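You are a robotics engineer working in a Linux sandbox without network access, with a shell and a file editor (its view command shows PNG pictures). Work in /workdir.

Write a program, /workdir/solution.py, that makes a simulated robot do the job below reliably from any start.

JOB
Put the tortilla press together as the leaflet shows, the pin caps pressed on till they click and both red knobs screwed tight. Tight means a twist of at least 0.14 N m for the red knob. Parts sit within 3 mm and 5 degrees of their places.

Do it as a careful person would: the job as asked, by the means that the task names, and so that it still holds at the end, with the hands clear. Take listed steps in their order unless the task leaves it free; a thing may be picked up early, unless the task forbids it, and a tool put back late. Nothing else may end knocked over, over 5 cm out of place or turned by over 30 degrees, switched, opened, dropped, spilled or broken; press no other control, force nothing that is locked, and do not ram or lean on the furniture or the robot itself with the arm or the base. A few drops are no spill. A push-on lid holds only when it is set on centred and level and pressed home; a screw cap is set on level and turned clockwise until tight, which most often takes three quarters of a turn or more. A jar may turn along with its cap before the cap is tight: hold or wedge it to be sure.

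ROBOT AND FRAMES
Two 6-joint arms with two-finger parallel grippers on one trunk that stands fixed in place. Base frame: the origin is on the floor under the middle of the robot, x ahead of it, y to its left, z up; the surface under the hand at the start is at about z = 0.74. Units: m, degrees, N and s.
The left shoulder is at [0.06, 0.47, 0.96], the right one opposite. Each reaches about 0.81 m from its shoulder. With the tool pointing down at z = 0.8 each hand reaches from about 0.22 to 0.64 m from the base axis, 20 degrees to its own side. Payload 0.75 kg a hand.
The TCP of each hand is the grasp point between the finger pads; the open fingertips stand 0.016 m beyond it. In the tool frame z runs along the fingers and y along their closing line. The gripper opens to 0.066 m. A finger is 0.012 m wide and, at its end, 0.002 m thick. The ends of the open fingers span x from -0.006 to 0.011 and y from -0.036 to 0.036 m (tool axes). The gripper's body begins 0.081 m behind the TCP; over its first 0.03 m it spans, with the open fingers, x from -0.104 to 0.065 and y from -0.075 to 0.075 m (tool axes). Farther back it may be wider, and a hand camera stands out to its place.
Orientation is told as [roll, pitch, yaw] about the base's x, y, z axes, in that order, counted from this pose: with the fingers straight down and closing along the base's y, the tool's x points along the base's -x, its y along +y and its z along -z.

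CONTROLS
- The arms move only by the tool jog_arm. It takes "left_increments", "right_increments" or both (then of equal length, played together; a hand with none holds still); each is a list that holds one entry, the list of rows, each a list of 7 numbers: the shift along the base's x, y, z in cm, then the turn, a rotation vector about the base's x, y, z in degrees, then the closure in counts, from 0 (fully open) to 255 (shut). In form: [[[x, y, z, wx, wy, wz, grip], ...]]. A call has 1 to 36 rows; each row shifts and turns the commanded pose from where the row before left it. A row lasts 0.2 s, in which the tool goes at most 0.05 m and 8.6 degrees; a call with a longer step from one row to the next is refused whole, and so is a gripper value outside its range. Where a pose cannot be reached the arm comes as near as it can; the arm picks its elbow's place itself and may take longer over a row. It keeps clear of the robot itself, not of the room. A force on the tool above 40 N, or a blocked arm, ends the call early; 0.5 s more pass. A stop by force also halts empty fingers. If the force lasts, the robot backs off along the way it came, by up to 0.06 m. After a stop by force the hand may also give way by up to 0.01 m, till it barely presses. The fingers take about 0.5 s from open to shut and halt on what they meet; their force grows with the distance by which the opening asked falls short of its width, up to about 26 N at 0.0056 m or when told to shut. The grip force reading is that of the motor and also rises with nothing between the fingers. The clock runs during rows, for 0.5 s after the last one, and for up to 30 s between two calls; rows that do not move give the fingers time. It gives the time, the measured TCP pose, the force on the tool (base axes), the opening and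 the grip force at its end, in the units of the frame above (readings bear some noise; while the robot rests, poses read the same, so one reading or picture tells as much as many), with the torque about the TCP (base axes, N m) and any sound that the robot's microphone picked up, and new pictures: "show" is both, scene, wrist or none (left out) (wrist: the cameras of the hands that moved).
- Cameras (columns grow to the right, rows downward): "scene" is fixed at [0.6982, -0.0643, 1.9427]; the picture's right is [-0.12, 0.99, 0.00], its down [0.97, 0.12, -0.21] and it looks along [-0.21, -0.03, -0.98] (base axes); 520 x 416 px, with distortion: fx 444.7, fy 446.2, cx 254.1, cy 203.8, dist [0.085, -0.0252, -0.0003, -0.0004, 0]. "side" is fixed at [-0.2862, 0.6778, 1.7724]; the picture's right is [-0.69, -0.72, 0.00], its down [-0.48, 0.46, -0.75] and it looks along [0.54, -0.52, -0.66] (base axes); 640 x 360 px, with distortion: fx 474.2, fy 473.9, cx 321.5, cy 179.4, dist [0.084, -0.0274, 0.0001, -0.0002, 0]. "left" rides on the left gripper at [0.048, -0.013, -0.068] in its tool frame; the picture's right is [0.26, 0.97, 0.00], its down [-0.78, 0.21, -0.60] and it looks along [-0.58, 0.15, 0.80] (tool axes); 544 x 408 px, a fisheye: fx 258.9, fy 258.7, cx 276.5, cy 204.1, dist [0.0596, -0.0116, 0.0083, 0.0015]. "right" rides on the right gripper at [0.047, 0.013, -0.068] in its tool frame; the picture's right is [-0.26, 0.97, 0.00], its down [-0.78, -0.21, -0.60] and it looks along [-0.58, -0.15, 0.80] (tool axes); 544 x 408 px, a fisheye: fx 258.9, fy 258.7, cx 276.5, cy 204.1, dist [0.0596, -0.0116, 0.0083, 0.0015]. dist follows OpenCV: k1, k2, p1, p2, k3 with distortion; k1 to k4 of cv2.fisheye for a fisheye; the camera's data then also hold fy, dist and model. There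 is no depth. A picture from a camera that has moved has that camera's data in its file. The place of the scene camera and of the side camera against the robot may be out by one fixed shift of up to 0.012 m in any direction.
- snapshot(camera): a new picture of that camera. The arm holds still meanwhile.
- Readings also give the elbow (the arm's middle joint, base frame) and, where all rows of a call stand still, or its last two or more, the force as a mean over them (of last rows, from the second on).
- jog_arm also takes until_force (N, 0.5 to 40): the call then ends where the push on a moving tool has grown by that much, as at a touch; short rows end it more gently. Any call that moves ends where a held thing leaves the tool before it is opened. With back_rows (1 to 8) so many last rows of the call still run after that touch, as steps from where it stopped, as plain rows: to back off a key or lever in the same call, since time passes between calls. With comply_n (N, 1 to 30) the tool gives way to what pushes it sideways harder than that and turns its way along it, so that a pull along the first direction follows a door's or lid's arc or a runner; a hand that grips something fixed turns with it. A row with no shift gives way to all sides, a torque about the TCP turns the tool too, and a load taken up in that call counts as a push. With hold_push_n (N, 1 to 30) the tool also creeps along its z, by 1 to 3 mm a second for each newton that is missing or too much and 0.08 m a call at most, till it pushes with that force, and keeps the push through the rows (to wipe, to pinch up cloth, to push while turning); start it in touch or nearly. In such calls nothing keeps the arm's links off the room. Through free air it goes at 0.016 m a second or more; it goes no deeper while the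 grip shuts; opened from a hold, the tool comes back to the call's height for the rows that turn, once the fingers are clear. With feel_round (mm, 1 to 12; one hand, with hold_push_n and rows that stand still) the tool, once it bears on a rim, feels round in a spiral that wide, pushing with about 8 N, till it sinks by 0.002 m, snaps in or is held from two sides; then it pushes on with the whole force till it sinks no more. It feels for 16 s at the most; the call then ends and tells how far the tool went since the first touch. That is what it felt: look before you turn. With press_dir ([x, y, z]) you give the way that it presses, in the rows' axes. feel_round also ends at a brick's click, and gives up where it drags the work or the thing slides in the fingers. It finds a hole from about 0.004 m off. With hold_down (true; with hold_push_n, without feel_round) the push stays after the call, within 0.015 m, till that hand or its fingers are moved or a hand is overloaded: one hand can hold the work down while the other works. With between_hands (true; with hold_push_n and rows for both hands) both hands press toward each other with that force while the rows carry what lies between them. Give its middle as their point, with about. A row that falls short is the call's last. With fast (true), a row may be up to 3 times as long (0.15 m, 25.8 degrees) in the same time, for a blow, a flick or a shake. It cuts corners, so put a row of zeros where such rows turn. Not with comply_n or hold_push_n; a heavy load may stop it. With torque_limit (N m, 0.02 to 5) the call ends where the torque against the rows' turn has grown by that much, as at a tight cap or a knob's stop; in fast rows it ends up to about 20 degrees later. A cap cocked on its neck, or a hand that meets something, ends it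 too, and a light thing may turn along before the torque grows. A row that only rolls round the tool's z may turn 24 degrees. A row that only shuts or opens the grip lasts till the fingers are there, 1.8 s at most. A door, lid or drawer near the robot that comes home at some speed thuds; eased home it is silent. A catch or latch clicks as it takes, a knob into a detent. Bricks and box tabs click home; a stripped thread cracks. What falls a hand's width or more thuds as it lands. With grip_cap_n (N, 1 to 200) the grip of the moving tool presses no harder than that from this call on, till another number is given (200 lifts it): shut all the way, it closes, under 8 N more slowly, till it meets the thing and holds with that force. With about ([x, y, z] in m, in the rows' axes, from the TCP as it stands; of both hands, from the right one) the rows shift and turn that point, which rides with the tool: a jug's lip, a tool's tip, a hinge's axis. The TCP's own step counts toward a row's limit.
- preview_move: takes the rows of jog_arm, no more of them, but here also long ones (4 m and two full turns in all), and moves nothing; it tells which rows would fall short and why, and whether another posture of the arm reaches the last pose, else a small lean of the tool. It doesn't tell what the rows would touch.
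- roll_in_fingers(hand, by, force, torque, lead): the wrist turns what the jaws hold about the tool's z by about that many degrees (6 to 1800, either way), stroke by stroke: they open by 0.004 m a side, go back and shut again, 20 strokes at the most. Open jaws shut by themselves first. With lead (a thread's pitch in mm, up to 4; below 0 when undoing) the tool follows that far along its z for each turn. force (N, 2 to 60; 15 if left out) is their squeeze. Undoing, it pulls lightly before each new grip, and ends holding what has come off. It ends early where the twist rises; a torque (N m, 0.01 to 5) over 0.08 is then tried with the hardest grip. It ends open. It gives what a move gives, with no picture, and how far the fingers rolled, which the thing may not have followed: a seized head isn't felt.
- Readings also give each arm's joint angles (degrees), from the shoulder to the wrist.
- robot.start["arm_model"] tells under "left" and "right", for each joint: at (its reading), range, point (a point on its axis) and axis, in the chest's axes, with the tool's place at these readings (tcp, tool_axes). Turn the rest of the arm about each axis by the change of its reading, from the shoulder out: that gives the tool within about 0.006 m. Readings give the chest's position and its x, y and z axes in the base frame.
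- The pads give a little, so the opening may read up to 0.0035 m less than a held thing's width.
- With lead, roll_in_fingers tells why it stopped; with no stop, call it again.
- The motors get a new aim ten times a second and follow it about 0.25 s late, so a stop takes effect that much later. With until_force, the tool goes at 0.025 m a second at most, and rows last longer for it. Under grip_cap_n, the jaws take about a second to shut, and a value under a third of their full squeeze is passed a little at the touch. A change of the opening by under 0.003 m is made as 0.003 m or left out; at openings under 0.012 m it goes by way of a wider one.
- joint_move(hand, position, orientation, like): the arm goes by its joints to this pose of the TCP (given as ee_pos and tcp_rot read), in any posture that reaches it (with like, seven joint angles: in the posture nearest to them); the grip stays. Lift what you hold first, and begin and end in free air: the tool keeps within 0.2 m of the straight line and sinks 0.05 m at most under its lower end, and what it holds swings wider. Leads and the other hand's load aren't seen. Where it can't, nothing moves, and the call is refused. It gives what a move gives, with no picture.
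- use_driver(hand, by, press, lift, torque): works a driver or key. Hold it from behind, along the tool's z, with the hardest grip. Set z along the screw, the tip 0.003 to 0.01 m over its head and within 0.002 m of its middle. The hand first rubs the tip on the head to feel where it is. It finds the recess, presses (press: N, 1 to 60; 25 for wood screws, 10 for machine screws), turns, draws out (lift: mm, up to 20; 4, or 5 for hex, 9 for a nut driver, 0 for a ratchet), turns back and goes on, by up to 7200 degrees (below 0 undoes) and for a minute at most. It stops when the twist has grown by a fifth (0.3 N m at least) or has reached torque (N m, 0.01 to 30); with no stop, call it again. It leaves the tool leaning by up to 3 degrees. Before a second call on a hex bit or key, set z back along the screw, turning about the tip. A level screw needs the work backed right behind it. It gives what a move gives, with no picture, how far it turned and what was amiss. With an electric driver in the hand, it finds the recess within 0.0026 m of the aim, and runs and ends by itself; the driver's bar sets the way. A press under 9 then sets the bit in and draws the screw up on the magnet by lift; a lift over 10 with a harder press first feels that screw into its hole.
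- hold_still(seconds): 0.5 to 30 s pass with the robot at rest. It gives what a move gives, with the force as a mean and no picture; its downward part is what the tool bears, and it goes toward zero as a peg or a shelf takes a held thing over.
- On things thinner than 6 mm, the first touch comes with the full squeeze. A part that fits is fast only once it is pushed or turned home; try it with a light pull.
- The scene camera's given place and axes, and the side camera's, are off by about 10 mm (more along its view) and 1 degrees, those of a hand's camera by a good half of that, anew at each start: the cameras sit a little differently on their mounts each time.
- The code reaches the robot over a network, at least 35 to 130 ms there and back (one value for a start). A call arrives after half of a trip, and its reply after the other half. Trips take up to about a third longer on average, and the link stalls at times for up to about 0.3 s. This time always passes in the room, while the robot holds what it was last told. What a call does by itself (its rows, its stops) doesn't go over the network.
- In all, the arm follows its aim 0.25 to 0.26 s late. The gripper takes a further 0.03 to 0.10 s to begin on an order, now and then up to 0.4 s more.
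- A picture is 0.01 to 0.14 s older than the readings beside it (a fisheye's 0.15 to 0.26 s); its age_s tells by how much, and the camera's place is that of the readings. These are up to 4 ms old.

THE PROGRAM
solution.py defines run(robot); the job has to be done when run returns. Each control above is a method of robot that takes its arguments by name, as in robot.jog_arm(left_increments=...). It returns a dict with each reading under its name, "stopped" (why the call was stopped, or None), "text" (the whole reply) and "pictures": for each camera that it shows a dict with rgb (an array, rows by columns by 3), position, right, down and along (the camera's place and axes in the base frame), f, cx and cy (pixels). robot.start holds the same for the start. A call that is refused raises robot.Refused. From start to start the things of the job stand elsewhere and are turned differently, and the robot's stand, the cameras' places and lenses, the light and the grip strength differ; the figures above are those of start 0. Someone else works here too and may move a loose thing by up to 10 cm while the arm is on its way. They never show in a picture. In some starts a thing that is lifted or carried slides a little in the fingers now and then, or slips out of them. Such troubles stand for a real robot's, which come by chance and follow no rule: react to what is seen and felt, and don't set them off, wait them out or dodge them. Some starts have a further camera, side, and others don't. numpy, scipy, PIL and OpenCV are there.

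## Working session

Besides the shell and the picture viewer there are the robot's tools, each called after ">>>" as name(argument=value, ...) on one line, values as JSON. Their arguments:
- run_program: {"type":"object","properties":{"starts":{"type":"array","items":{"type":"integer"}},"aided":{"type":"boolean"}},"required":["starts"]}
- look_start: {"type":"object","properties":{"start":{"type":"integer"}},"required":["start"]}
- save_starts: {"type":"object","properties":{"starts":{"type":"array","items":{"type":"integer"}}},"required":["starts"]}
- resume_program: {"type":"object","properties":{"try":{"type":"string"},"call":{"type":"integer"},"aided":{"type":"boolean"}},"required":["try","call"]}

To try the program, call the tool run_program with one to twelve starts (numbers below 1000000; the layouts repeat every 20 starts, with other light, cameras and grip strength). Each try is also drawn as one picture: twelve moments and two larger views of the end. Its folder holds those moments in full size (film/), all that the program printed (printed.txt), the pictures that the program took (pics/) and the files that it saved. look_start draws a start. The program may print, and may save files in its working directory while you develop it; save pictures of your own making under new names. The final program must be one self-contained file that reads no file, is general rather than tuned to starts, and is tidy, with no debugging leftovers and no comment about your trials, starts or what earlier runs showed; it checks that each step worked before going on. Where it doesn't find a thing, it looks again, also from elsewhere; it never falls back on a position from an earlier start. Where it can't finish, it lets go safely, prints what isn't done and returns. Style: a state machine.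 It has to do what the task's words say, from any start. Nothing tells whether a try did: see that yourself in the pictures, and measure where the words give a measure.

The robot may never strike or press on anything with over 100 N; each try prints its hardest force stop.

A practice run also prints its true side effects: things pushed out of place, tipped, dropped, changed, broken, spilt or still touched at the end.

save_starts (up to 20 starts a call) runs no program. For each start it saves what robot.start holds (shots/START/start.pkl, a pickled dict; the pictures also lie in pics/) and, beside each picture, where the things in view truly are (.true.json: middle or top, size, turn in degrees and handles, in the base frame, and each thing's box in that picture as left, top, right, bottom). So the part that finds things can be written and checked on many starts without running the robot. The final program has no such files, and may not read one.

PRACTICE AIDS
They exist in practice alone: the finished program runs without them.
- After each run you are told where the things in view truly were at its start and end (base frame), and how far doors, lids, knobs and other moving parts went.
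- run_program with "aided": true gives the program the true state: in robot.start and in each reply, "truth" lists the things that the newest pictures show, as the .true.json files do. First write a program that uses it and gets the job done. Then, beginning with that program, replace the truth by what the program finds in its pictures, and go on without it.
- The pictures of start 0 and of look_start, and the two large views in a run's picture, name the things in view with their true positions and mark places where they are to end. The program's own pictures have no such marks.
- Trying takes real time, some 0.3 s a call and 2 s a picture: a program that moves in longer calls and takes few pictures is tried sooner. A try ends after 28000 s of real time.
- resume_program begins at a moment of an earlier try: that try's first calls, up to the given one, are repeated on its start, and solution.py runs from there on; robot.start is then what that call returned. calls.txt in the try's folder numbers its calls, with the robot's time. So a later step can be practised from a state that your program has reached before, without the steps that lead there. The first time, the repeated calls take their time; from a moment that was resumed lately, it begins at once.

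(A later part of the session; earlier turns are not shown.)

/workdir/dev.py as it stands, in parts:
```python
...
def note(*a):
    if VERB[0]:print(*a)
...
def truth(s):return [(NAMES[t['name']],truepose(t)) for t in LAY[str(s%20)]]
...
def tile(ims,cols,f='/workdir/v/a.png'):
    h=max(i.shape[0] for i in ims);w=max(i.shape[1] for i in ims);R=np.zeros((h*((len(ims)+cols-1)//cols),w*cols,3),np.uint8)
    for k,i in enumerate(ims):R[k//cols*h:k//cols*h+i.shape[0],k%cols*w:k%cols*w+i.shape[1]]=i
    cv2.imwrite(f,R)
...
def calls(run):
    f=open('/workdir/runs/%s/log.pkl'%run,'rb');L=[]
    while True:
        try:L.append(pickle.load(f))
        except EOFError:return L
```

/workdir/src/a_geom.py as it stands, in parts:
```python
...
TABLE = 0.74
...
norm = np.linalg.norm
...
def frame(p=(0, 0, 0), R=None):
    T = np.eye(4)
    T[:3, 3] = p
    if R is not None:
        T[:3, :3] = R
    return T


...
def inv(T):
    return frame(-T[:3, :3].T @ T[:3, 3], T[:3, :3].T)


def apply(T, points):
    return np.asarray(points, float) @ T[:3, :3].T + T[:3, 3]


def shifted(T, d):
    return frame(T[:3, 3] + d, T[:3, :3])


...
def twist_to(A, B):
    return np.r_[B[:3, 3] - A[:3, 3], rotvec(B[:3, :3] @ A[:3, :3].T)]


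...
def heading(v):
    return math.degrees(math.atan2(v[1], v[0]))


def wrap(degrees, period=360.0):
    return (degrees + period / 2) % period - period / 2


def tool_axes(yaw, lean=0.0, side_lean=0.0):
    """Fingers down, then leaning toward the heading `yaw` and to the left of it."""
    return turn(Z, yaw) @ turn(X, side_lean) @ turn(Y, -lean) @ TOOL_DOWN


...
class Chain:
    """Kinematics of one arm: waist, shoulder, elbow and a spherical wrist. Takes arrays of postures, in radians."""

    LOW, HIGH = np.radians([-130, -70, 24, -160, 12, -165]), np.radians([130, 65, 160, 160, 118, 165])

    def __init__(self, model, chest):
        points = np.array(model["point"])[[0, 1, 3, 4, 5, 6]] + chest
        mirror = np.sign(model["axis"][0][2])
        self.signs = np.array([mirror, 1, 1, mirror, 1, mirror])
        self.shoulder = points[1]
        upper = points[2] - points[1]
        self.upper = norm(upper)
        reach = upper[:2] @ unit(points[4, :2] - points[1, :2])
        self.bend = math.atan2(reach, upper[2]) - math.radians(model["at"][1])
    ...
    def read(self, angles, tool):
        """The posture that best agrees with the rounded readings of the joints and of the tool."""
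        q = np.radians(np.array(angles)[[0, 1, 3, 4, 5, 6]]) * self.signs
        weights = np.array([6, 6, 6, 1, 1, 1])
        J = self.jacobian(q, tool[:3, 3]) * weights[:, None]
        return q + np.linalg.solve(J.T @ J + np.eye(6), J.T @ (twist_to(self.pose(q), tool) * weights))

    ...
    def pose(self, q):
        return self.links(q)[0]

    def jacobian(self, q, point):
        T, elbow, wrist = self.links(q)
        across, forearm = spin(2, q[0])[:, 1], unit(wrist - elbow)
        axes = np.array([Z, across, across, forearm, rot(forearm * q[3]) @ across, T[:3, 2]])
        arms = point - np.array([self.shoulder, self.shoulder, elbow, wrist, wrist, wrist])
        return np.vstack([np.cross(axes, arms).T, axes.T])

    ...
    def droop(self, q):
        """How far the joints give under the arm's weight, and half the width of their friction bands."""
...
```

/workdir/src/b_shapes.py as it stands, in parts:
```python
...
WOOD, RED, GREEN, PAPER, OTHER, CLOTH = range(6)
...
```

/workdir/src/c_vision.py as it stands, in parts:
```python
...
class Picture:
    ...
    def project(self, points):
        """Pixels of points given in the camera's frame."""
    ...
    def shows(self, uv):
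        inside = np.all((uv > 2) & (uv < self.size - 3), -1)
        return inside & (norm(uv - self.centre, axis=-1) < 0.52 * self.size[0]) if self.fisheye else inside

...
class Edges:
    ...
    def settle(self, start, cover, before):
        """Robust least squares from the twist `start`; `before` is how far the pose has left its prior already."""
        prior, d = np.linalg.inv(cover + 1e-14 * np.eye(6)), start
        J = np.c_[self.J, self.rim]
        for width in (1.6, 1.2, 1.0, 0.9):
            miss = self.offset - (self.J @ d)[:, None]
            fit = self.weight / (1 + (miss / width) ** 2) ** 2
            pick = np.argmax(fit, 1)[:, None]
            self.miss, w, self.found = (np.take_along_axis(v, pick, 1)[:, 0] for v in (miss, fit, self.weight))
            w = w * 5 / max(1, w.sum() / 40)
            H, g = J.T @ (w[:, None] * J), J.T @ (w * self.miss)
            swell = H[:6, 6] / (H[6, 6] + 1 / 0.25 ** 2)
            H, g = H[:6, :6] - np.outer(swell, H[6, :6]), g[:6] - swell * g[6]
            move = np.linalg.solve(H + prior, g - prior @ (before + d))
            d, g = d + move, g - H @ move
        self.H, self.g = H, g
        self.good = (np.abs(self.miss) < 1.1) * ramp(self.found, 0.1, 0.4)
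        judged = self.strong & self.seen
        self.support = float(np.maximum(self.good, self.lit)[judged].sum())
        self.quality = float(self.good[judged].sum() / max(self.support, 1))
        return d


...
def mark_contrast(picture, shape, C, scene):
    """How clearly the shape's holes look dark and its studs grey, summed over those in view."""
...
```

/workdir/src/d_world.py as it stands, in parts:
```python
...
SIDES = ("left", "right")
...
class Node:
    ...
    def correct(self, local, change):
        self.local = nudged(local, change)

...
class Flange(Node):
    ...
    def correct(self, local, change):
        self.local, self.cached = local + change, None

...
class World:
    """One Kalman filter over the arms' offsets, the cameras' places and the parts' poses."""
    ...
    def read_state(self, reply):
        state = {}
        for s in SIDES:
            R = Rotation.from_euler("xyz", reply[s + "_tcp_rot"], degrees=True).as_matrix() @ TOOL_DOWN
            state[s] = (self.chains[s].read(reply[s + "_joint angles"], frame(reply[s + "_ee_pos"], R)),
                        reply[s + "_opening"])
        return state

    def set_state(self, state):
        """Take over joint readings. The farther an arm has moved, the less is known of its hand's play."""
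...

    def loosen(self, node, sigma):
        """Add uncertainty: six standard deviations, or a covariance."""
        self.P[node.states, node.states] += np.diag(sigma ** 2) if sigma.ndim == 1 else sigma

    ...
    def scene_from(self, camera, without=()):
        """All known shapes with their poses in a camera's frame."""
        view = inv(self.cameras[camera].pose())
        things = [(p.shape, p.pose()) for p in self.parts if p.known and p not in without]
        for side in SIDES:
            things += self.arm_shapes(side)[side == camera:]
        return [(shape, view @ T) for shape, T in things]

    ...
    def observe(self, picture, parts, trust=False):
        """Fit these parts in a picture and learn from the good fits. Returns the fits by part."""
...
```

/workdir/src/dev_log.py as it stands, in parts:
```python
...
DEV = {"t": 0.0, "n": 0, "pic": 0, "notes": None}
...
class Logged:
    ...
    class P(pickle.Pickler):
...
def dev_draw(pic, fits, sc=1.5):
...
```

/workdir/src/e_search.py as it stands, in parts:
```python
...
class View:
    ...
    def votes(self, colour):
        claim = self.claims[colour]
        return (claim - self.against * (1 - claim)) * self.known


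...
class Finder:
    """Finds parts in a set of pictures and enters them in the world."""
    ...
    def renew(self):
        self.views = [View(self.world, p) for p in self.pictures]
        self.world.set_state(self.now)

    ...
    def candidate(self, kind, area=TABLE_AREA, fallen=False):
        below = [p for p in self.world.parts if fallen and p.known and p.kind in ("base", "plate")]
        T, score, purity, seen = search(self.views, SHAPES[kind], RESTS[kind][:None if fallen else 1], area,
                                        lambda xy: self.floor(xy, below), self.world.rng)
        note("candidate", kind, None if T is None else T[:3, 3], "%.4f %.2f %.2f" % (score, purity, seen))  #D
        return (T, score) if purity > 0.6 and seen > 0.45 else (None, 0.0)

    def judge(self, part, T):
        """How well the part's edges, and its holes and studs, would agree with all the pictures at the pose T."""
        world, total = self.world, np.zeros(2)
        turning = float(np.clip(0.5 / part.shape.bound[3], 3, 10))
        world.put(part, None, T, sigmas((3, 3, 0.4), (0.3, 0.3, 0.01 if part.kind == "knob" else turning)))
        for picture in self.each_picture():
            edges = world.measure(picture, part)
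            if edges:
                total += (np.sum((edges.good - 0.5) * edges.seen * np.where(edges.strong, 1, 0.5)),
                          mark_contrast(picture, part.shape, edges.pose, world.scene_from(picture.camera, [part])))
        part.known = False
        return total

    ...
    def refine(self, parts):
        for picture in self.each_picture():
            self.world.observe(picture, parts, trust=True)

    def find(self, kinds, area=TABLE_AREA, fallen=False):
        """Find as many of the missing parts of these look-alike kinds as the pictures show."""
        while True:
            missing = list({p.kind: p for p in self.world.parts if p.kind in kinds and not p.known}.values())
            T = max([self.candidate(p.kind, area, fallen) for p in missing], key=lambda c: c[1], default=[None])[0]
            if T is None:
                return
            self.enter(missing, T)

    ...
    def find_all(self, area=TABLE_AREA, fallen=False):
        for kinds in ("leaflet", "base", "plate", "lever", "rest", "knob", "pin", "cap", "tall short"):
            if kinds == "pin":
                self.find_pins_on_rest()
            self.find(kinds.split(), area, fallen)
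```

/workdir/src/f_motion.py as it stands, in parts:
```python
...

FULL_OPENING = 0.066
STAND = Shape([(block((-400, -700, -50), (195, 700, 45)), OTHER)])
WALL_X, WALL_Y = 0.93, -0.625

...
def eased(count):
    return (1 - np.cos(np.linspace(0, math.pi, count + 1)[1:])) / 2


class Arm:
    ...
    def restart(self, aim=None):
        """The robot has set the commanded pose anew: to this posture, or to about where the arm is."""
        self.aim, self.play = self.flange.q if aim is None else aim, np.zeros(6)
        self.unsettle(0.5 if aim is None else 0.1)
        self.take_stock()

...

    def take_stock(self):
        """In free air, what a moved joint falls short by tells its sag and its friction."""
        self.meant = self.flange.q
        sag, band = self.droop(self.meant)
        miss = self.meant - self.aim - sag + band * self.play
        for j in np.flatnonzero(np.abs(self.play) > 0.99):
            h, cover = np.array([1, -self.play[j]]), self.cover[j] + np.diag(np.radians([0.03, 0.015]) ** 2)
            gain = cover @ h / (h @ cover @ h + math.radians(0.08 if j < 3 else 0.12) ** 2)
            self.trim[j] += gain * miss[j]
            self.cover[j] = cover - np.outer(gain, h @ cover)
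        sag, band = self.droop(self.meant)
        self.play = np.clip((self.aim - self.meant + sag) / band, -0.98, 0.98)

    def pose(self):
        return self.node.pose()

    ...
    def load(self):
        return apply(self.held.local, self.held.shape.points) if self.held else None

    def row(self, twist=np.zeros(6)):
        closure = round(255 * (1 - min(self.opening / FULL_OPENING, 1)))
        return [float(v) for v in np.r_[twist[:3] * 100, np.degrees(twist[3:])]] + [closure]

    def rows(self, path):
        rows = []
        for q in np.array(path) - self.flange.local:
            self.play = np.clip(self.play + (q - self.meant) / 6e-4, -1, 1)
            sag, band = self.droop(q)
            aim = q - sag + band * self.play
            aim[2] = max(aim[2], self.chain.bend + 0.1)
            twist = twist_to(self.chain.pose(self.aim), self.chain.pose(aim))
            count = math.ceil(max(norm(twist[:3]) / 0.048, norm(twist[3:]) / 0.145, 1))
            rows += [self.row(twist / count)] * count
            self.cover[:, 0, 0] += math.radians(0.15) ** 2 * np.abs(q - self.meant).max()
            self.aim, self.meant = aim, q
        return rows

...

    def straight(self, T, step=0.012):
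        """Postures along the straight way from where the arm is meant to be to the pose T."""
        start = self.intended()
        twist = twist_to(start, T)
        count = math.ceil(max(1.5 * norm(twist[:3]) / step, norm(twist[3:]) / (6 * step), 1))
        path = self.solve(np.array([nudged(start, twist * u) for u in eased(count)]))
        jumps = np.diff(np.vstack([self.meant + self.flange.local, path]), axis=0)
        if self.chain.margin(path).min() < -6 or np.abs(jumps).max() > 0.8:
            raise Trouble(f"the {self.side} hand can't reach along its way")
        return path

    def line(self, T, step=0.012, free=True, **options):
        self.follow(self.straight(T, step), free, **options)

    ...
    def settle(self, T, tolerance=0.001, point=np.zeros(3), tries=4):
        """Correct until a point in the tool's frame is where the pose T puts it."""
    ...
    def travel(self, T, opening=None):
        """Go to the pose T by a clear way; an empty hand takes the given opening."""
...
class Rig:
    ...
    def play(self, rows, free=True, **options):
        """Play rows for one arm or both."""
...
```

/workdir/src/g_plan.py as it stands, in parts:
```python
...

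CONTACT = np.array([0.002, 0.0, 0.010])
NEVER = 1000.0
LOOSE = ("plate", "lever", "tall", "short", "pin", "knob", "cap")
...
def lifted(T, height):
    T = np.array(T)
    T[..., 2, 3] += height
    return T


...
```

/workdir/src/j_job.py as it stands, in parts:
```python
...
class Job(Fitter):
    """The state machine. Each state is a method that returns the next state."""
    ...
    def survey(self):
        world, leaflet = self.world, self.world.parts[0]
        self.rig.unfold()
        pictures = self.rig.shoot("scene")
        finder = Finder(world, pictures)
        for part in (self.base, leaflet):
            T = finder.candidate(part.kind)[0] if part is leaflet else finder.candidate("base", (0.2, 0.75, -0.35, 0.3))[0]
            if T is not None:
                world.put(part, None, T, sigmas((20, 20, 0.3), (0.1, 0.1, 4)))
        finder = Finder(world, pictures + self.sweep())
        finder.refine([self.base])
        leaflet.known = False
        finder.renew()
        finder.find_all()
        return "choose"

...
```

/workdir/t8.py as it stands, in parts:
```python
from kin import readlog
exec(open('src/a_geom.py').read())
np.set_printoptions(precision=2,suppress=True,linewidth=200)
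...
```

```bash
cd /workdir && cat > resume.py <<'E'
arm=job.arms['right']
for (x,y,yaw,lean,side) in ((0.36,-0.22,40,0,0),):
    R=tool_axes(yaw,lean,side)
    T=frame(np.array([x,y,TABLE+0.004])-R@np.array([0.0025,0,0.016]),R)
    arm.travel(lifted(T,0.03),0.0); arm.line(T); arm.settle(T)
    note("PRESS",DEV["n"])
    for d in (4,7,10,13):
        arm.line(lifted(T,-d/1000),free=False)
    T2=lifted(T,-0.013);t=np.array([-math.sin(0.7),math.cos(0.7),0]);r=np.array([t[1],-t[0],0])
    for v in (t,r):
      for d in (4,8,12,6,0,-4,-8,-12,-6,0):
        arm.line(shifted(T2,v*d/1000*(1 if v is t else 0.6)),free=False)
    arm.line(lifted(T,0.03))
state="end"
E
cat > a9.py <<'E'
exec(open('/workdir/dev.py').read())
np.set_printoptions(precision=2,suppress=True,formatter={'float':lambda v:'%5.2f'%v})
run,side,a,b=sys.argv[1],sys.argv[2],int(sys.argv[3]),int(sys.argv[4])
L=calls(run);W=World(pickle.load(open('/workdir/shots/18/start.pkl','rb')));ch=W.chains[side]
for n,k,e,x,i in L:
    if a<=i<=b and x:
        q=W.read_state(e)[side][0];aim=x[side][0];T=ch.pose(q)
        tau=ch.jacobian(q,apply(T,[0.0025,0,0.016])).T@np.r_[e[side+'_force'],0,0,0]
        print(i,np.degrees(q-aim),tau,e[side+'_force'],e[side+'_wrist_torque'])
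E
python3 a9.py 015_start18 right 189 193
```

```text
189 [ 0.19  0.50 -0.04  0.35 -0.25 -0.43] [ 0.05 -0.62 -0.35  0.18  0.10  0.00] [0.2, 0.4, 1.5] [-0.01, 0.13, 0.06]
190 [ 0.09  0.41  0.38  0.26  0.35 -0.04] [ 0.93 -1.64  1.83 -0.08  2.13  0.02] [-6.5, -3.1, 8.8] [0.02, 0.12, -0.05]
191 [ 0.10 -0.02  0.41  0.05  0.66  0.25] [ 0.17 -3.78  1.52 -0.08  2.82  0.02] [-6.6, -6.0, 15.5] [-0.06, 0.2, 0.11]
192 [-0.01 -0.56  0.53  0.05  1.11  0.38] [ 0.18 -6.60  1.80  0.07  4.39  0.04] [-9.5, -8.9, 25.6] [-0.13, 0.18, 0.14]
193 [-0.12 -1.12  0.66  0.01  1.61  0.57] [ 0.02 -8.20  2.39 -0.03  5.52  0.05] [-11.9, -11.9, 32.1] [-0.15, 0.28, 0.18]
```

>>> resume_program(try="013_start18", call=183)

```text
start 18: the program ran to its end; ended at 340 s after 23 calls; force stops 1, the hardest at 40 N; side effects: none; picture: runs/016_start18/film.png
truly, at the start (base frame, m): press base middle [0.513, -0.045, 0.756], turned 4.0 degrees; short upright middle [0.379, -0.235, 0.781], turned 99.0 degrees; tall upright middle [0.467, 0.326, 0.795], turned 25.0 degrees; short upright middle [0.318, -0.418, 0.781], turned 84.0 degrees; tall upright middle [0.333, 0.105, 0.795], turned 3.0 degrees; pressing plate middle [0.57, -0.428, 0.763], turned -70.0 degrees; press lever middle [0.691, 0.219, 0.759], turned -160.0 degrees; hinge pin middle [0.447, 0.234, 0.761], turned -91.0 degrees; hinge pin middle [0.447, 0.178, 0.761], turned -91.0 degrees; red knob middle [0.313, -0.119, 0.758], turned 174.0 degrees; red knob middle [0.226, 0.266, 0.758], turned 62.0 degrees; pin cap middle [0.37, -0.299, 0.751], turned -76.0 degrees; pin cap middle [0.356, -0.352, 0.751], turned -109.0 degrees; pin rest middle [0.449, 0.206, 0.751], turned -91.0 degrees
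truly, at the end (base frame, m): press base middle [0.385, -0.023, 0.756], turned -4.0 degrees; short upright middle [0.274, 0.011, 0.781], turned 177.0 degrees; tall upright middle [0.496, -0.006, 0.795], turned -4.0 degrees; short upright middle [0.273, -0.041, 0.781], turned 176.0 degrees; tall upright middle [0.506, -0.058, 0.795], turned -3.0 degrees; pressing plate middle [0.57, -0.428, 0.763], turned -70.0 degrees; press lever middle [0.691, 0.219, 0.759], turned -160.0 degrees; hinge pin middle [0.447, 0.234, 0.761], turned -91.0 degrees; hinge pin middle [0.447, 0.178, 0.761], turned -91.0 degrees; red knob middle [0.531, 0.384, 0.758], turned -180.0 degrees; red knob middle [0.226, 0.266, 0.758], turned 62.0 degrees; pin cap middle [0.37, -0.299, 0.751], turned -76.0 degrees; pin cap middle [0.356, -0.352, 0.751], turned -109.0 degrees; pin rest middle [0.449, 0.206, 0.751], turned -91.0 degrees; leaflet middle [0.804, -0.08, 0.873], turned -90.0 degrees
                                                ~~~~^^^^^^^^^^^^^^^^^^^^^^^^^^^^^^^^^^^^^^^^
  File "<string>", line 12, in <module>
  File "solution.py", line 1266, in line
    self.follow(self.straight(T, step), free, **options)
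    ~~~~~~~~~~~^^^^^^^^^^^^^^^^^^^^^^^^^^^^^^^^^^^^^^^^^
  File "solution.py", line 1252, in follow
    self.rig.play({self: self.rows(path)}, free, **options)
    ~~~~~~~~~~~~~^^^^^^^^^^^^^^^^^^^^^^^^^^^^^^^^^^^^^^^^^^
  File "solution.py", line 1363, in play
    raise Trouble(stopped)
<run_path>.Trouble: stopped in row 1 (right hand): the force on the tool passed its limit at 40 N (the readings are from after the stop); the commanded pose is now the measured one
```

```bash
cd /workdir && export OMP_NUM_THREADS=1 && grep PRESS runs/016_start18/notes.txt; python3 a9.py 016_start18 right 187 215
```

```text
[189 326] PRESS 189
187 [-0.10  2.09  0.19 -0.07 -0.33 -0.17] [-0.11  0.35 -1.12 -0.03 -0.83 -0.00] [3.1, 2.2, -3.0] [-0.04, 0.07, -0.01]
188 [-0.03  0.88 -0.22 -0.02 -0.11 -0.04] [-0.11 -0.49 -0.83 -0.03 -0.37 -0.00] [1.5, 0.9, 0.3] [0.02, 0.07, -0.01]
189 [ 0.27  0.55 -0.10 -0.09 -0.47  0.14] [ 0.17 -0.63 -0.39  0.07 -0.04  0.00] [-0.1, 0.5, 1.5] [-0.04, 0.08, -0.02]
190 [ 0.23  0.49  0.53 -0.02  0.05 -0.13] [-0.07  0.15  1.28 -0.04  0.77 -0.00] [-2.6, -2.4, 1.6] [-0.14, 0.1, 0.03]
191 [ 0.19  0.29  0.48  0.02  0.28 -0.16] [ 0.06 -2.18  1.56  0.01  1.68  0.00] [-5.9, -4.7, 9.9] [-0.14, 0.14, 0.07]
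192 [ 0.18 -0.13  0.45  0.02  0.73 -0.17] [ 0.18 -4.21  1.89  0.06  2.54  0.00] [-9.0, -6.9, 17.3] [-0.24, 0.22, 0.04]
193 [ 0.16 -0.57  0.46  0.04  1.15 -0.23] [-0.17 -6.71  1.89 -0.06  3.32 -0.00] [-11.1, -9.8, 25.7] [-0.33, 0.28, 0.01]
194 [-0.80 -0.56  0.45  0.04  1.15 -1.09] [-0.50 -7.59  1.49 -0.18  3.34 -0.00] [-10.6, -10.5, 28.0] [-0.28, 0.31, 0.08]
195 [-1.31 -0.59  0.48 -0.16  1.12 -1.21] [-1.46 -7.21  1.66 -0.53  3.32 -0.01] [-9.0, -12.4, 27.0] [-0.24, 0.27, 0.09]
196 [-1.85 -0.60  0.50 -0.28  1.05 -1.38] [-2.19 -7.53  1.41 -0.79  3.26 -0.01] [-7.6, -13.7, 27.7] [-0.29, 0.3, 0.11]
197 [-0.59 -0.29  0.20 -0.33  1.14 -0.21] [-0.81 -7.37  0.34 -0.28  2.54 -0.01] [-7.3, -8.8, 25.4] [-0.34, 0.34, 0.07]
198 [ 0.21 -0.26  0.16 -0.14  1.15  0.46] [-0.05 -7.40 -0.14 -0.00  2.25  0.00] [-7.5, -6.4, 24.7] [-0.35, 0.38, 0.01]
199 [ 0.69 -0.37  0.27  0.15  1.11  0.73] [ 0.54 -6.87  0.58  0.21  2.55  0.00] [-9.5, -6.1, 24.1] [-0.31, 0.36, -0.05]
200 [ 1.24 -0.58  0.48  0.28  1.04  0.94] [ 1.35 -7.11  1.13  0.50  2.99  0.01] [-12.3, -5.7, 25.8] [-0.24, 0.36, -0.08]
201 [ 1.76 -0.58  0.50  0.47  0.93  0.92] [ 1.90 -6.90  1.02  0.69  2.86  0.01] [-12.7, -4.2, 24.9] [-0.31, 0.34, -0.08]
202 [ 0.51 -0.12  0.04  0.44  1.09 -0.16] [ 0.81 -7.06 -0.77  0.32  1.76  0.01] [-7.1, -3.2, 22.5] [-0.25, 0.41, 0.03]
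203 [-0.22  0.04 -0.07  0.02  0.98 -0.45] [-0.68 -6.68 -0.37 -0.23  1.86 -0.00] [-5.2, -6.6, 21.9] [-0.29, 0.41, 0.06]
204 [-0.21 -0.88  1.13  0.04  0.34 -0.41] [-0.39 -6.23  2.68 -0.15  3.66 -0.00] [-12.0, -11.3, 25.4] [-0.18, 0.24, 0.04]
205 [-0.21 -1.02  1.42  0.04  0.50 -0.41] [-0.07 -6.63  3.70 -0.05  4.47 -0.00] [-15.2, -12.9, 28.4] [-0.07, 0.15, 0.05]
206 [-0.46 -1.05  1.53  0.12  0.90 -0.46] [ 0.12 -0.21 -0.19  0.05 -0.05  0.00] [0.0, 0.4, 0.4] [-0.06, 0.06, 0.04]
```

```bash
cd /workdir
ls runs/013_start14/pics | head -30 | tr '\n' ' '; cat runs/013_start14/pics/$(ls runs/013_start14/pics | grep json | sed -n 6p) | head -c 600; echo; cat t12.py; du -sh runs
```

```text
000_left.json 000_left.png 000_right.json 000_right.png 000_scene.json 000_scene.png 000_side.json 000_side.png 003_scene.json 003_scene.png 005_left.json 005_left.png 005_right.json 005_right.png 008_left.json 008_left.png 008_right.json 008_right.png 011_left.json 011_left.png 011_right.json 011_right.png 013_left.json 013_left.png 013_right.json 013_right.png 016_left.json 016_left.png 016_right.json 016_right.png {"position": [0.2918, 0.1929, 1.0077], "right": [0.5067, 0.8608, -0.0472], "down": [0.6122, -0.3207, 0.7227], "along": [0.607, -0.3951, -0.6895], "f": 258.9, "cx": 276.5, "cy": 204.1, "fy": 258.7, "dist": [0.0596, -0.0116, 0.0083, 0.0015], "model": "fisheye", "age_s": 0.171}
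exec(open('/workdir/dev.py').read())
def err(W,s):
    o=[];TT=truth(s)
    for p in W.parts:
        if p.kind=='leaflet':o.append('leaf %s %.0f'%(p.pose()[:2,3],heading(p.pose()[:3,0])));continue
        if not p.known:o.append(p.kind+' MISSING');continue
        T=min([T for k,T in TT if k==p.kind],key=lambda T:norm(T[:3,3]-p.pose()[:3,3]));t=twist_to(T,p.pose())
        a=wrap(heading(p.pose()[:3,0])-heading(T[:3,0]),{'base':180,'tall':180,'short':180,'knob':1,'rest':180}.get(p.kind,360))
        o.append('%s %.0f,%.0f,%.0f'%(p.kind,t[0]*1e3,t[1]*1e3,a)+('(%.2f)'%p.certainty if p.certainty else ''))
    return ' | '.join(o)
def survey(s):
    W,pics,L=replay(f'runs/010_start{s}');t0=time.time()
    pics=pics[len(L[0][2]['pictures']):];scene=[p for p in pics if p.camera=='scene'];K=lambda k:W.of_kind(k)
    F=Finder(W,scene);T,sc=F.candidate('base',(0.2,0.75,-0.35,0.3));base=K('base')[0]
    W.put(base,None,T,sigmas((20,20,.3),(.1,.1,4)))
    T,sc=F.candidate('leaflet',(0.6,0.95,-0.4,0.4))
    if T is not None:W.put(K('leaflet')[0],None,T,sigmas((15,15,.3),(.1,.1,4)))
    F=Finder(W,pics);F.refine([base]);K('leaflet')[0].known=False;F.renew();t1=time.time()
    F.find_all()
    print(s,'%.1f %.1f'%(t1-t0,time.time()-t1),err(W,s));return W,pics
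if __name__=='__main__':
  for s in map(int,sys.argv[1:]):
    W,pics=survey(s)
  ims=[]
  for p in pics:
    W.set_state(p.state);ims.append(drawfits(p,W.observe(p,W.parts),0.9))
  tile(ims[:12],4)
426M	runs
```

```bash
cd /workdir && export OMP_NUM_THREADS=1 && cat >> dev.py <<'E'
class Replay:
    """a robot that gives back the logged replies"""
    class Refused(Exception):pass
    def __init__(s,run):
        s.d='/workdir/runs/%s/pics/'%run;s.L=calls(run);s.k=0;F=sorted(f[:-4] for f in os.listdir(s.d) if f.endswith('.png'))
        s.q={c:[f for f in F if f.endswith('_'+c)] for c in('scene','side','left','right')}
        s.start=dict(s.L[0][2],pictures={c:s.pic(c) for c in s.q if s.q[c] and s.q[c][0].startswith('000')})
    def pic(s,c):
        f=s.d+s.q[c].pop(0);return dict(json.load(open(f+'.json')),rgb=cv2.imread(f+'.png')[:,:,::-1].copy())
    def __getattr__(s,name):
        def f(**k):
            s.k+=1;n,kk,e,x,i=s.L[s.k];assert n==name,(n,name,s.k)
            cams=[kk['camera']] if n=='snapshot' else [c for c in SIDES if c+'_increments' in kk] if kk.get('show') else []
            return dict(e,pictures={c:s.pic(c) for c in cams})
        return f
def errs(W,s):
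    o=[];TT=truth(s)
    for p in W.parts[1:]:
        if not p.known:o.append(p.kind+' MISSING');continue
        T=min([T for k,T in TT if k==p.kind],key=lambda T:norm(T[:3,3]-p.pose()[:3,3]));t=twist_to(T,p.pose())
        a=wrap(heading(p.pose()[:3,0])-heading(T[:3,0]),{'base':180,'tall':180,'short':180,'knob':1,'rest':180}.get(p.kind,360))
        o.append('%s %.0f,%.0f,%.0f'%(p.kind,t[0]*1e3,t[1]*1e3,a))
    return '|'.join(o)
E
cat > t14.py <<'E'
exec(open('/workdir/dev.py').read())
run=sys.argv[1];R=Replay(run);j=Job(R);W=j.world;ims=[]
ob=World.observe
def obs(self,pic,parts,trust=False):
    f=ob(self,pic,parts,trust)
    if j.base in f:
        e=f[j.base];print(pic.camera,'%.2f/%.0f/%.1f'%(e.quality,e.support,e.surprise),e.taken,j.base.pose()[:2,3]*1000,*(np.degrees(W.flanges[s].local) for s in SIDES))
        ims.append(dev_draw(pic,f,0.62))
    return f
World.observe=obs
j.survey();print(errs(W,int(run.split('start')[1])));tile(ims,4)
E
python3 t14.py 013_start14
```

```text
scene 0.95/139/0.6 True [482.79 -41.98] [0. 0. 0. 0. 0. 0.] [0. 0. 0. 0. 0. 0.]
left 0.99/132/2.8 True [496.45 -24.26] [-0.91 -0.33 -0.37  3.61 -0.32  2.74] [0. 0. 0. 0. 0. 0.]
right 0.86/148/2.0 True [489.5 -25. ] [-1.12 -0.34 -0.21  3.49 -0.33  3.29] [-0.62  0.02  0.02 -3.14  1.55 -1.9 ]
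left 0.98/139/0.9 True [490.07 -25.11] [-1.23 -0.21 -0.15  4.06 -0.4   2.81] [-0.67  0.02  0.01 -3.15  1.54 -1.96]
right 0.96/167/6.4 False [490.07 -25.11] [-1.23 -0.21 -0.15  4.06 -0.4   2.81] [-0.67  0.02  0.01 -3.15  1.54 -1.96]
left 0.76/137/0.5 True [490.52 -25.8 ] [-1.22 -0.18 -0.14  4.03 -0.46  2.87] [-0.74  0.02  0.02 -3.17  1.54 -2.01]
right 0.48/158/2.9 False [490.52 -25.8 ] [-1.22 -0.18 -0.14  4.03 -0.46  2.87] [-0.74  0.02  0.02 -3.17  1.54 -2.01]
left 1.00/63/0.5 True [490.3  -25.26] [-1.23 -0.18 -0.03  4.07 -0.53  2.89] [-0.68  0.02  0.01 -3.16  1.54 -1.94]
right 0.95/60/4.9 True [479.56 -32.14] [-2.26 -0.39  0.13  4.1  -0.42  3.18] [-0.61 -0.11 -0.19 -3.59  3.58  0.13]
right 0.00/2/0.1 False [479.56 -32.14] [-2.26 -0.39  0.13  4.1  -0.42  3.18] [-0.61 -0.11 -0.19 -3.59  3.58  0.13]
left 0.97/62/1.0 True [479.53 -32.86] [-2.35 -0.29  0.07  4.09 -0.48  3.04] [-0.67 -0.14 -0.19 -3.69  3.63  0.07]
right 0.74/58/2.1 True [480.22 -31.45] [-2.23 -0.34  0.1   4.14 -0.45  3.12] [-0.22 -0.34 -0.21 -3.67  3.28  0.38]
base -6,-4,-1|plate -12,-11,-1|lever 1,-8,-1|rest -2,-2,-1|tall -2,0,-1|tall -3,-5,-2|short -18,-3,-0|short -13,-7,-4|pin -0,-2,-1|pin -2,-3,-1|knob MISSING|knob -6,0,0|cap MISSING|cap MISSING
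```

View /workdir/v/a.png

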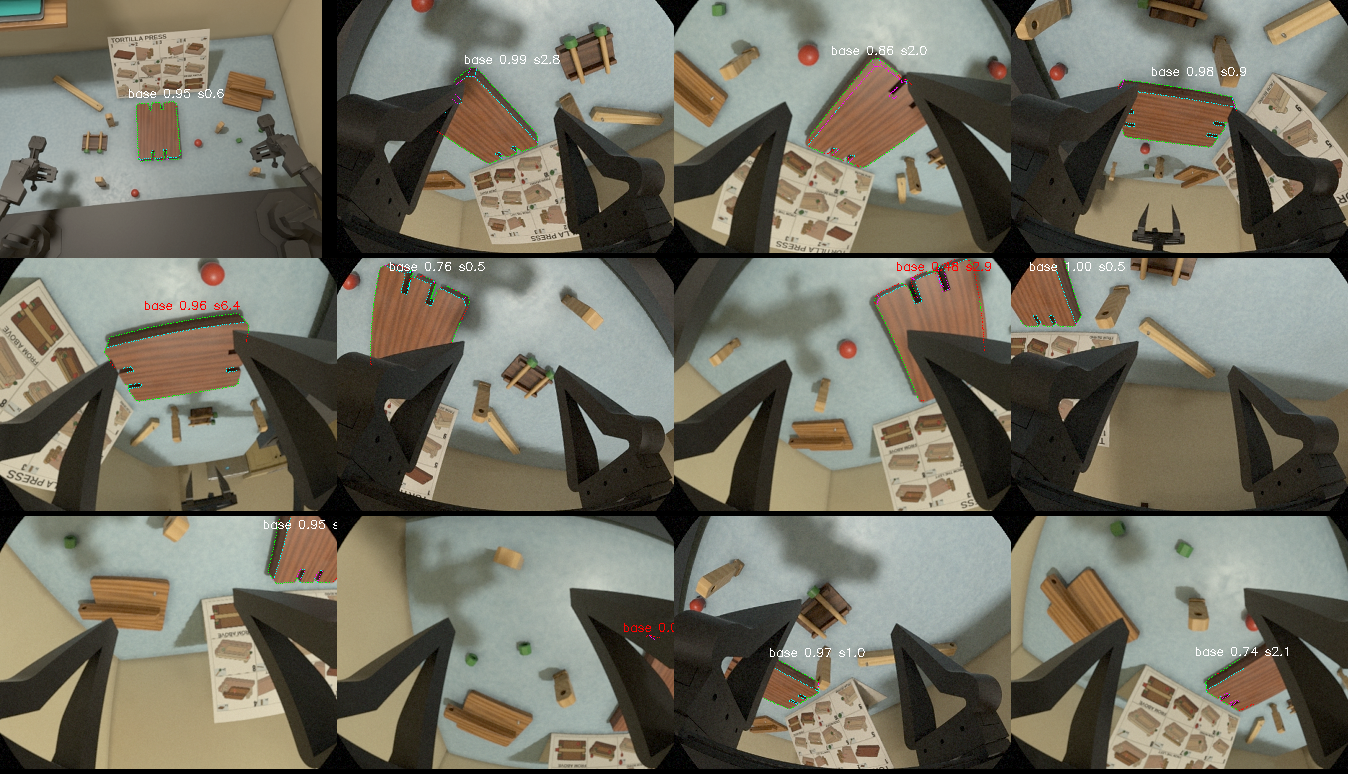

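```bash
cd /workdir && export OMP_NUM_THREADS=1 && cat > ed.py <<'E'
def sub(f,a,b,n=1):
    f='/workdir/src/'+f;s=open(f).read(); assert s.count(a)>=1,(f,a); assert n==0 or s.count(a)==1,('many',f,a); open(f,'w').write(s.replace(a,b))
def cut(f,a,b,new):
    """replace from the start of a up to (not including) b"""
    f='/workdir/src/'+f;s=open(f).read();i=s.index(a);j=s.index(b,i+1) if b else len(s);open(f,'w').write(s[:i]+new+s[j:])
E
python3 - <<'E'
from ed import *
sub('c_vision.py','''        self.quality = float(self.good[judged].sum() / max(self.support, 1))
''','''        self.quality = float(self.good[judged].sum() / max(self.support, 1))
        self.score = float(np.sum((self.good - 0.5) * self.seen * np.where(self.strong, 1, 0.5)))
''')
sub('d_world.py','''    def loosen(self, node, sigma):''','''    def save(self):
        return self.P.copy(), [node.local for node in self.nodes]

    def restore(self, saved):
        self.P = saved[0].copy()
        for node, local in zip(self.nodes, saved[1]):
            node.correct(local, np.zeros(6))

    def loosen(self, node, sigma):''')
sub('e_search.py','''                total += (np.sum((edges.good - 0.5) * edges.seen * np.where(edges.strong, 1, 0.5)),
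                          mark_contrast(picture, part.shape, edges.pose, world.scene_from(picture.camera, [part])))
''','''                total += edges.score, mark_contrast(picture, part.shape, edges.pose, world.scene_from(picture.camera, [part]))
''')
sub('e_search.py','''    def find(self, kinds,''','''    def calibrate(self, base):
        """Learn the offsets of the arms and cameras from the base. A false first fit would mislead the later ones,
        so each picture of a camera goes first once, and the order that explains the most edges counts."""
        world = self.world
        for camera in ("scene", *SIDES):
            own, start, results = [p for p in self.pictures if p.camera == camera], world.save(), []
            for first in range(len(own)):
                world.restore(start)
                fits = []
                for picture in own[first:] + own[:first]:
                    world.set_state(picture.state)
                    fits += world.observe(picture, [base], trust=True).values()
                results.append((sum(edges.score for edges in fits if edges.taken), world.save()))
            note("calibrate", camera, [round(r[0]) for r in results])  #D
            world.restore(max(results, key=lambda result: result[0])[1])
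        self.renew()

    def find(self, kinds,''')
sub('j_job.py','''        finder.refine([self.base])
        leaflet.known = False
        finder.renew()
''','''        finder.calibrate(self.base)
        leaflet.known = False
        finder.renew()
''')
sub('e_search.py','''            world.restore(max(results, key=lambda result: result[0])[1])
        self.renew()
''','''            world.restore(max(results, key=lambda result: result[0])[1])
        world.set_state(self.now)
''')
E
cat > t14.py <<'E'
exec(open('/workdir/dev.py').read())
def note(*a):
    if a[0]=='calibrate':print(*a)
for run in sys.argv[1:]:
    R=Replay(run);j=Job(R);W=j.world;t=time.time()
    j.survey();print('%.0fs'%(time.time()-t),errs(W,int(run.split('start')[1])))
E
python3 t14.py 013_start14 013_start18 011_start4 011_start12
```

```text
calibrate scene [68]
calibrate left [296, 292, 300, 299, 290, 291]
calibrate right [315, 313, 305, 225, 317, 318]
11s base -3,-5,-0|plate -6,-8,-0|lever 2,-6,-1|rest -1,-2,-1|tall 0,-1,-1|tall -1,-4,-1|short -6,-3,1|short -6,-5,-2|pin 1,-2,-1|pin 0,-3,-1|knob -5,-4,0|knob -2,-1,-0|cap MISSING|cap -6,-5,-7
calibrate scene [62]
calibrate left [313, 313, 296, 303, 303, 303]
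calibrate right [335, 345, 349, 345, 324, 330]
11s base 3,-0,-0|plate 3,-2,0|lever 4,0,0|rest 15,1,0|tall 3,1,-0|tall 3,0,0|short 2,-1,0|short 2,-1,-0|pin 5,-0,0|pin 4,-0,0|knob 3,0,0|knob 3,-0,-0|cap MISSING|cap MISSING
calibrate scene [60]
calibrate left [272, 271, 255, 263, 265, 270]
calibrate right [438, 433, 419, 431, 426, 426]
11s base 7,-4,-1|plate 6,-5,-1|lever 11,-4,-0|rest 10,-4,-0|tall 8,-4,-0|tall 8,-4,2|short 5,-1,-1|short 6,-2,-1|pin 12,-3,-1|pin 10,-3,-1|knob 8,-3,-0|knob 9,-3,0|cap 4,-2,-74|cap 4,-2,-2
calibrate scene [74]
calibrate left [287, 266, 258, 277, 273, 277]
calibrate right [297, 277, 278, 279, 266, 265]
10s base 3,-0,0|plate 6,-1,0|lever 2,1,-0|rest 3,1,0|tall 2,0,-1|tall 2,1,-1|short 4,-1,-0|short 4,0,-0|pin 4,0,0|pin 3,0,0|knob 3,-0,0|knob 2,1,0|cap MISSING|cap MISSING
```

```bash
cd /workdir && export OMP_NUM_THREADS=1 && cat > t15.py <<'E'
exec(open('/workdir/dev.py').read())
def note(*a):
    if a[0]=='candidate' and a[1] in('cap','knob'):print(*a)
keep=[]
fa=Finder.find_all
def f(self,*a,**k):
    keep.append(self);fa(self,*a,**k)
Finder.find_all=f
ims=[]
for run in sys.argv[1:]:
    R=Replay(run);j=Job(R);W=j.world;j.survey();F=keep[-1]
    T=[T for k,T in truth(int(run.split('start')[1])) if k=='cap'][0]
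    for v in F.views:
        uv=v.picture.project(apply(inv(v.eye),T[:3,3]))
        if v.picture.shows(uv) and v.picture.camera!='left':
            c=lambda im:cv2.resize(cv2.getRectSubPix(np.float32(im),(60,60),tuple(map(float,uv))),None,fx=2.5,fy=2.5,interpolation=0)
            g=lambda m:np.dstack([c(m)]*3)*255
            ims.append(np.vstack([c(v.picture.rgb[:,:,::-1]),g(v.picture.maps[GREEN]),g((v.votes(GREEN)+1)/2)]).clip(0,255).astype(np.uint8))
tile(ims,9)
E
python3 t15.py 013_start18 011_start12
```

```text
candidate knob [ 0.32 -0.12  0.74] 0.0033 0.90 4.31
candidate knob [0.23 0.27 0.74] 0.0023 0.86 3.19
candidate cap [ 0.37 -0.3   0.75] 0.0013 0.57 5.03
candidate knob [ 0.62 -0.23  0.74] 0.0056 0.87 7.19
candidate knob [0.39 0.12 0.74] 0.0034 0.93 4.44
candidate cap [ 0.49 -0.34  0.75] 0.0015 0.57 5.51
```

View /workdir/v/a.png

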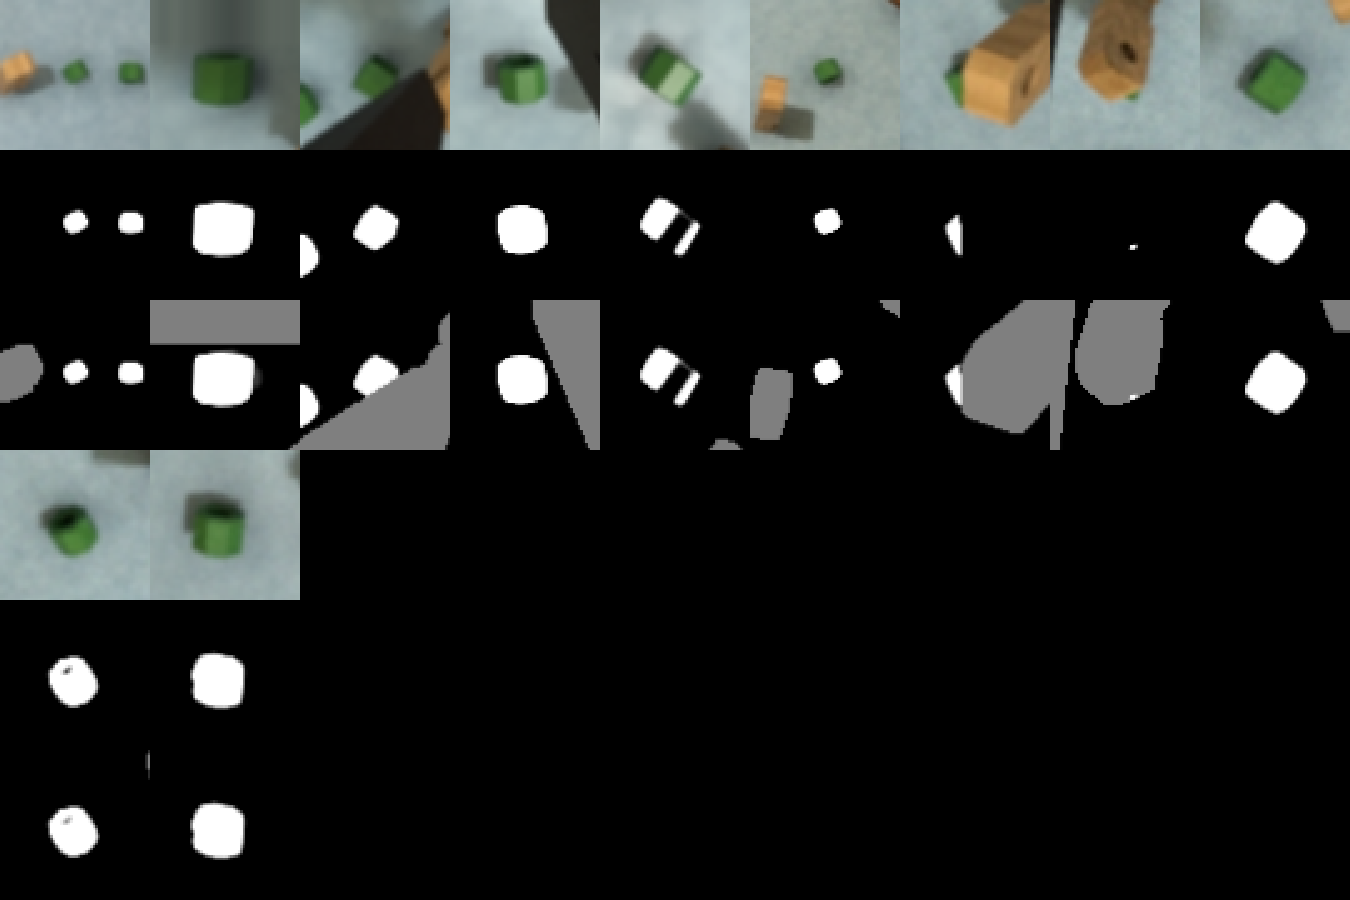

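```bash
cd /workdir && export OMP_NUM_THREADS=1 && python3 - <<'E'
from ed import *
sub('e_search.py','''        return (T, score) if purity > 0.6 and seen > 0.45 else (None, 0.0)''','''        return (T, score) if purity > (0.4 if kind in ("cap", "knob") else 0.6) and seen > 0.45 else (None, 0.0)''')
sub('e_search.py','"knob", "pin", "cap", "tall short"):','"knob", "pin", "tall short", "knob", "cap"):')
sub('a_geom.py','''np.radians([130, 65, 160, 160, 118, 165])
''','''np.radians([130, 65, 160, 160, 118, 165])
    STIFFNESS = np.array([62, 280, 150, 115, 140, 100])
''')
sub('f_motion.py','''        self.aim, self.play = self.flange.q if aim is None else aim, np.zeros(6)
''','''        self.aim, self.play, self.strain = self.flange.q if aim is None else aim, np.zeros(6), np.zeros(6)
''')
cut('f_motion.py','    def take_stock(self):','    def pose(self):','''    def take_stock(self, free=True):
        """Go on from where the arm has got to. In free air, what a moved joint falls short by tells its sag and its
        friction."""
        self.meant = self.flange.q
        sag, band = self.droop(self.meant)
        miss = self.meant - self.aim - sag + band * self.play
        for j in np.flatnonzero((np.abs(self.play) > 0.99) & free):
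            h, cover = np.array([1, -self.play[j]]), self.cover[j] + np.diag(np.radians([0.03, 0.015]) ** 2)
            gain = cover @ h / (h @ cover @ h + math.radians(0.08 if j < 3 else 0.12) ** 2)
            self.trim[j] += gain * miss[j]
            self.cover[j] = cover - np.outer(gain, h @ cover)
        sag, band = self.droop(self.meant)
        self.play = np.clip((self.aim - self.meant + sag) / band, -0.98, 0.98)
        self.strain = (self.aim - self.meant + sag - band * self.play) * (not free)

''')
cut('f_motion.py','    def rows(self, path):','    def straight(self','''    def rows(self, path, force=np.zeros(3), point=CONTACT):
        """Rows that lead through these postures, and wind the joints up to push with a force at a point of the tool."""
        rows, before = [], self.strain
        for q, share in zip(np.array(path) - self.flange.local, eased(min(len(path), 4)).tolist() + [1] * len(path)):
            strain = before * (1 - share)
            if np.any(force):
                strain += share * force @ self.chain.jacobian(q, apply(self.chain.pose(q), point))[:3] / self.chain.STIFFNESS
            self.play = np.clip(self.play + (q + strain - self.meant - self.strain) / 6e-4, -1, 1)
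            sag, band = self.droop(q)
            aim = q + strain - sag + band * self.play
            aim[2] = max(aim[2], self.chain.bend + 0.1)
            twist = twist_to(self.chain.pose(self.aim), self.chain.pose(aim))
            count = math.ceil(max(norm(twist[:3]) / 0.048, norm(twist[3:]) / 0.145, 1))
            rows += [self.row(twist / count)] * count
            self.cover[:, 0, 0] += math.radians(0.15) ** 2 * np.abs(q - self.meant).max()
            self.aim, self.meant, self.strain = aim, q, strain
        return rows

    def follow(self, path, free=True, **options):
        self.rig.play({self: self.rows(path)}, free, **options)

    def push(self, T, force, point=CONTACT, step=0.004):
        """Move in touch with something, pushing with this force."""
        self.rig.play({self: self.rows(self.straight(T, step), force, point)}, free=False)

''')
sub('g_plan.py','CONTACT = np.array([0.002, 0.0, 0.010])\n','')
sub('f_motion.py','FULL_OPENING = 0.066\n','FULL_OPENING = 0.066\nCONTACT = np.array([0.002, 0.0, 0.010])\n')
E
grep -n "take_stock" src/*.py
```

```text
src/f_motion.py:100:        self.take_stock()
src/f_motion.py:109:    def take_stock(self, free=True):
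src/f_motion.py:283:                arm.take_stock()
```

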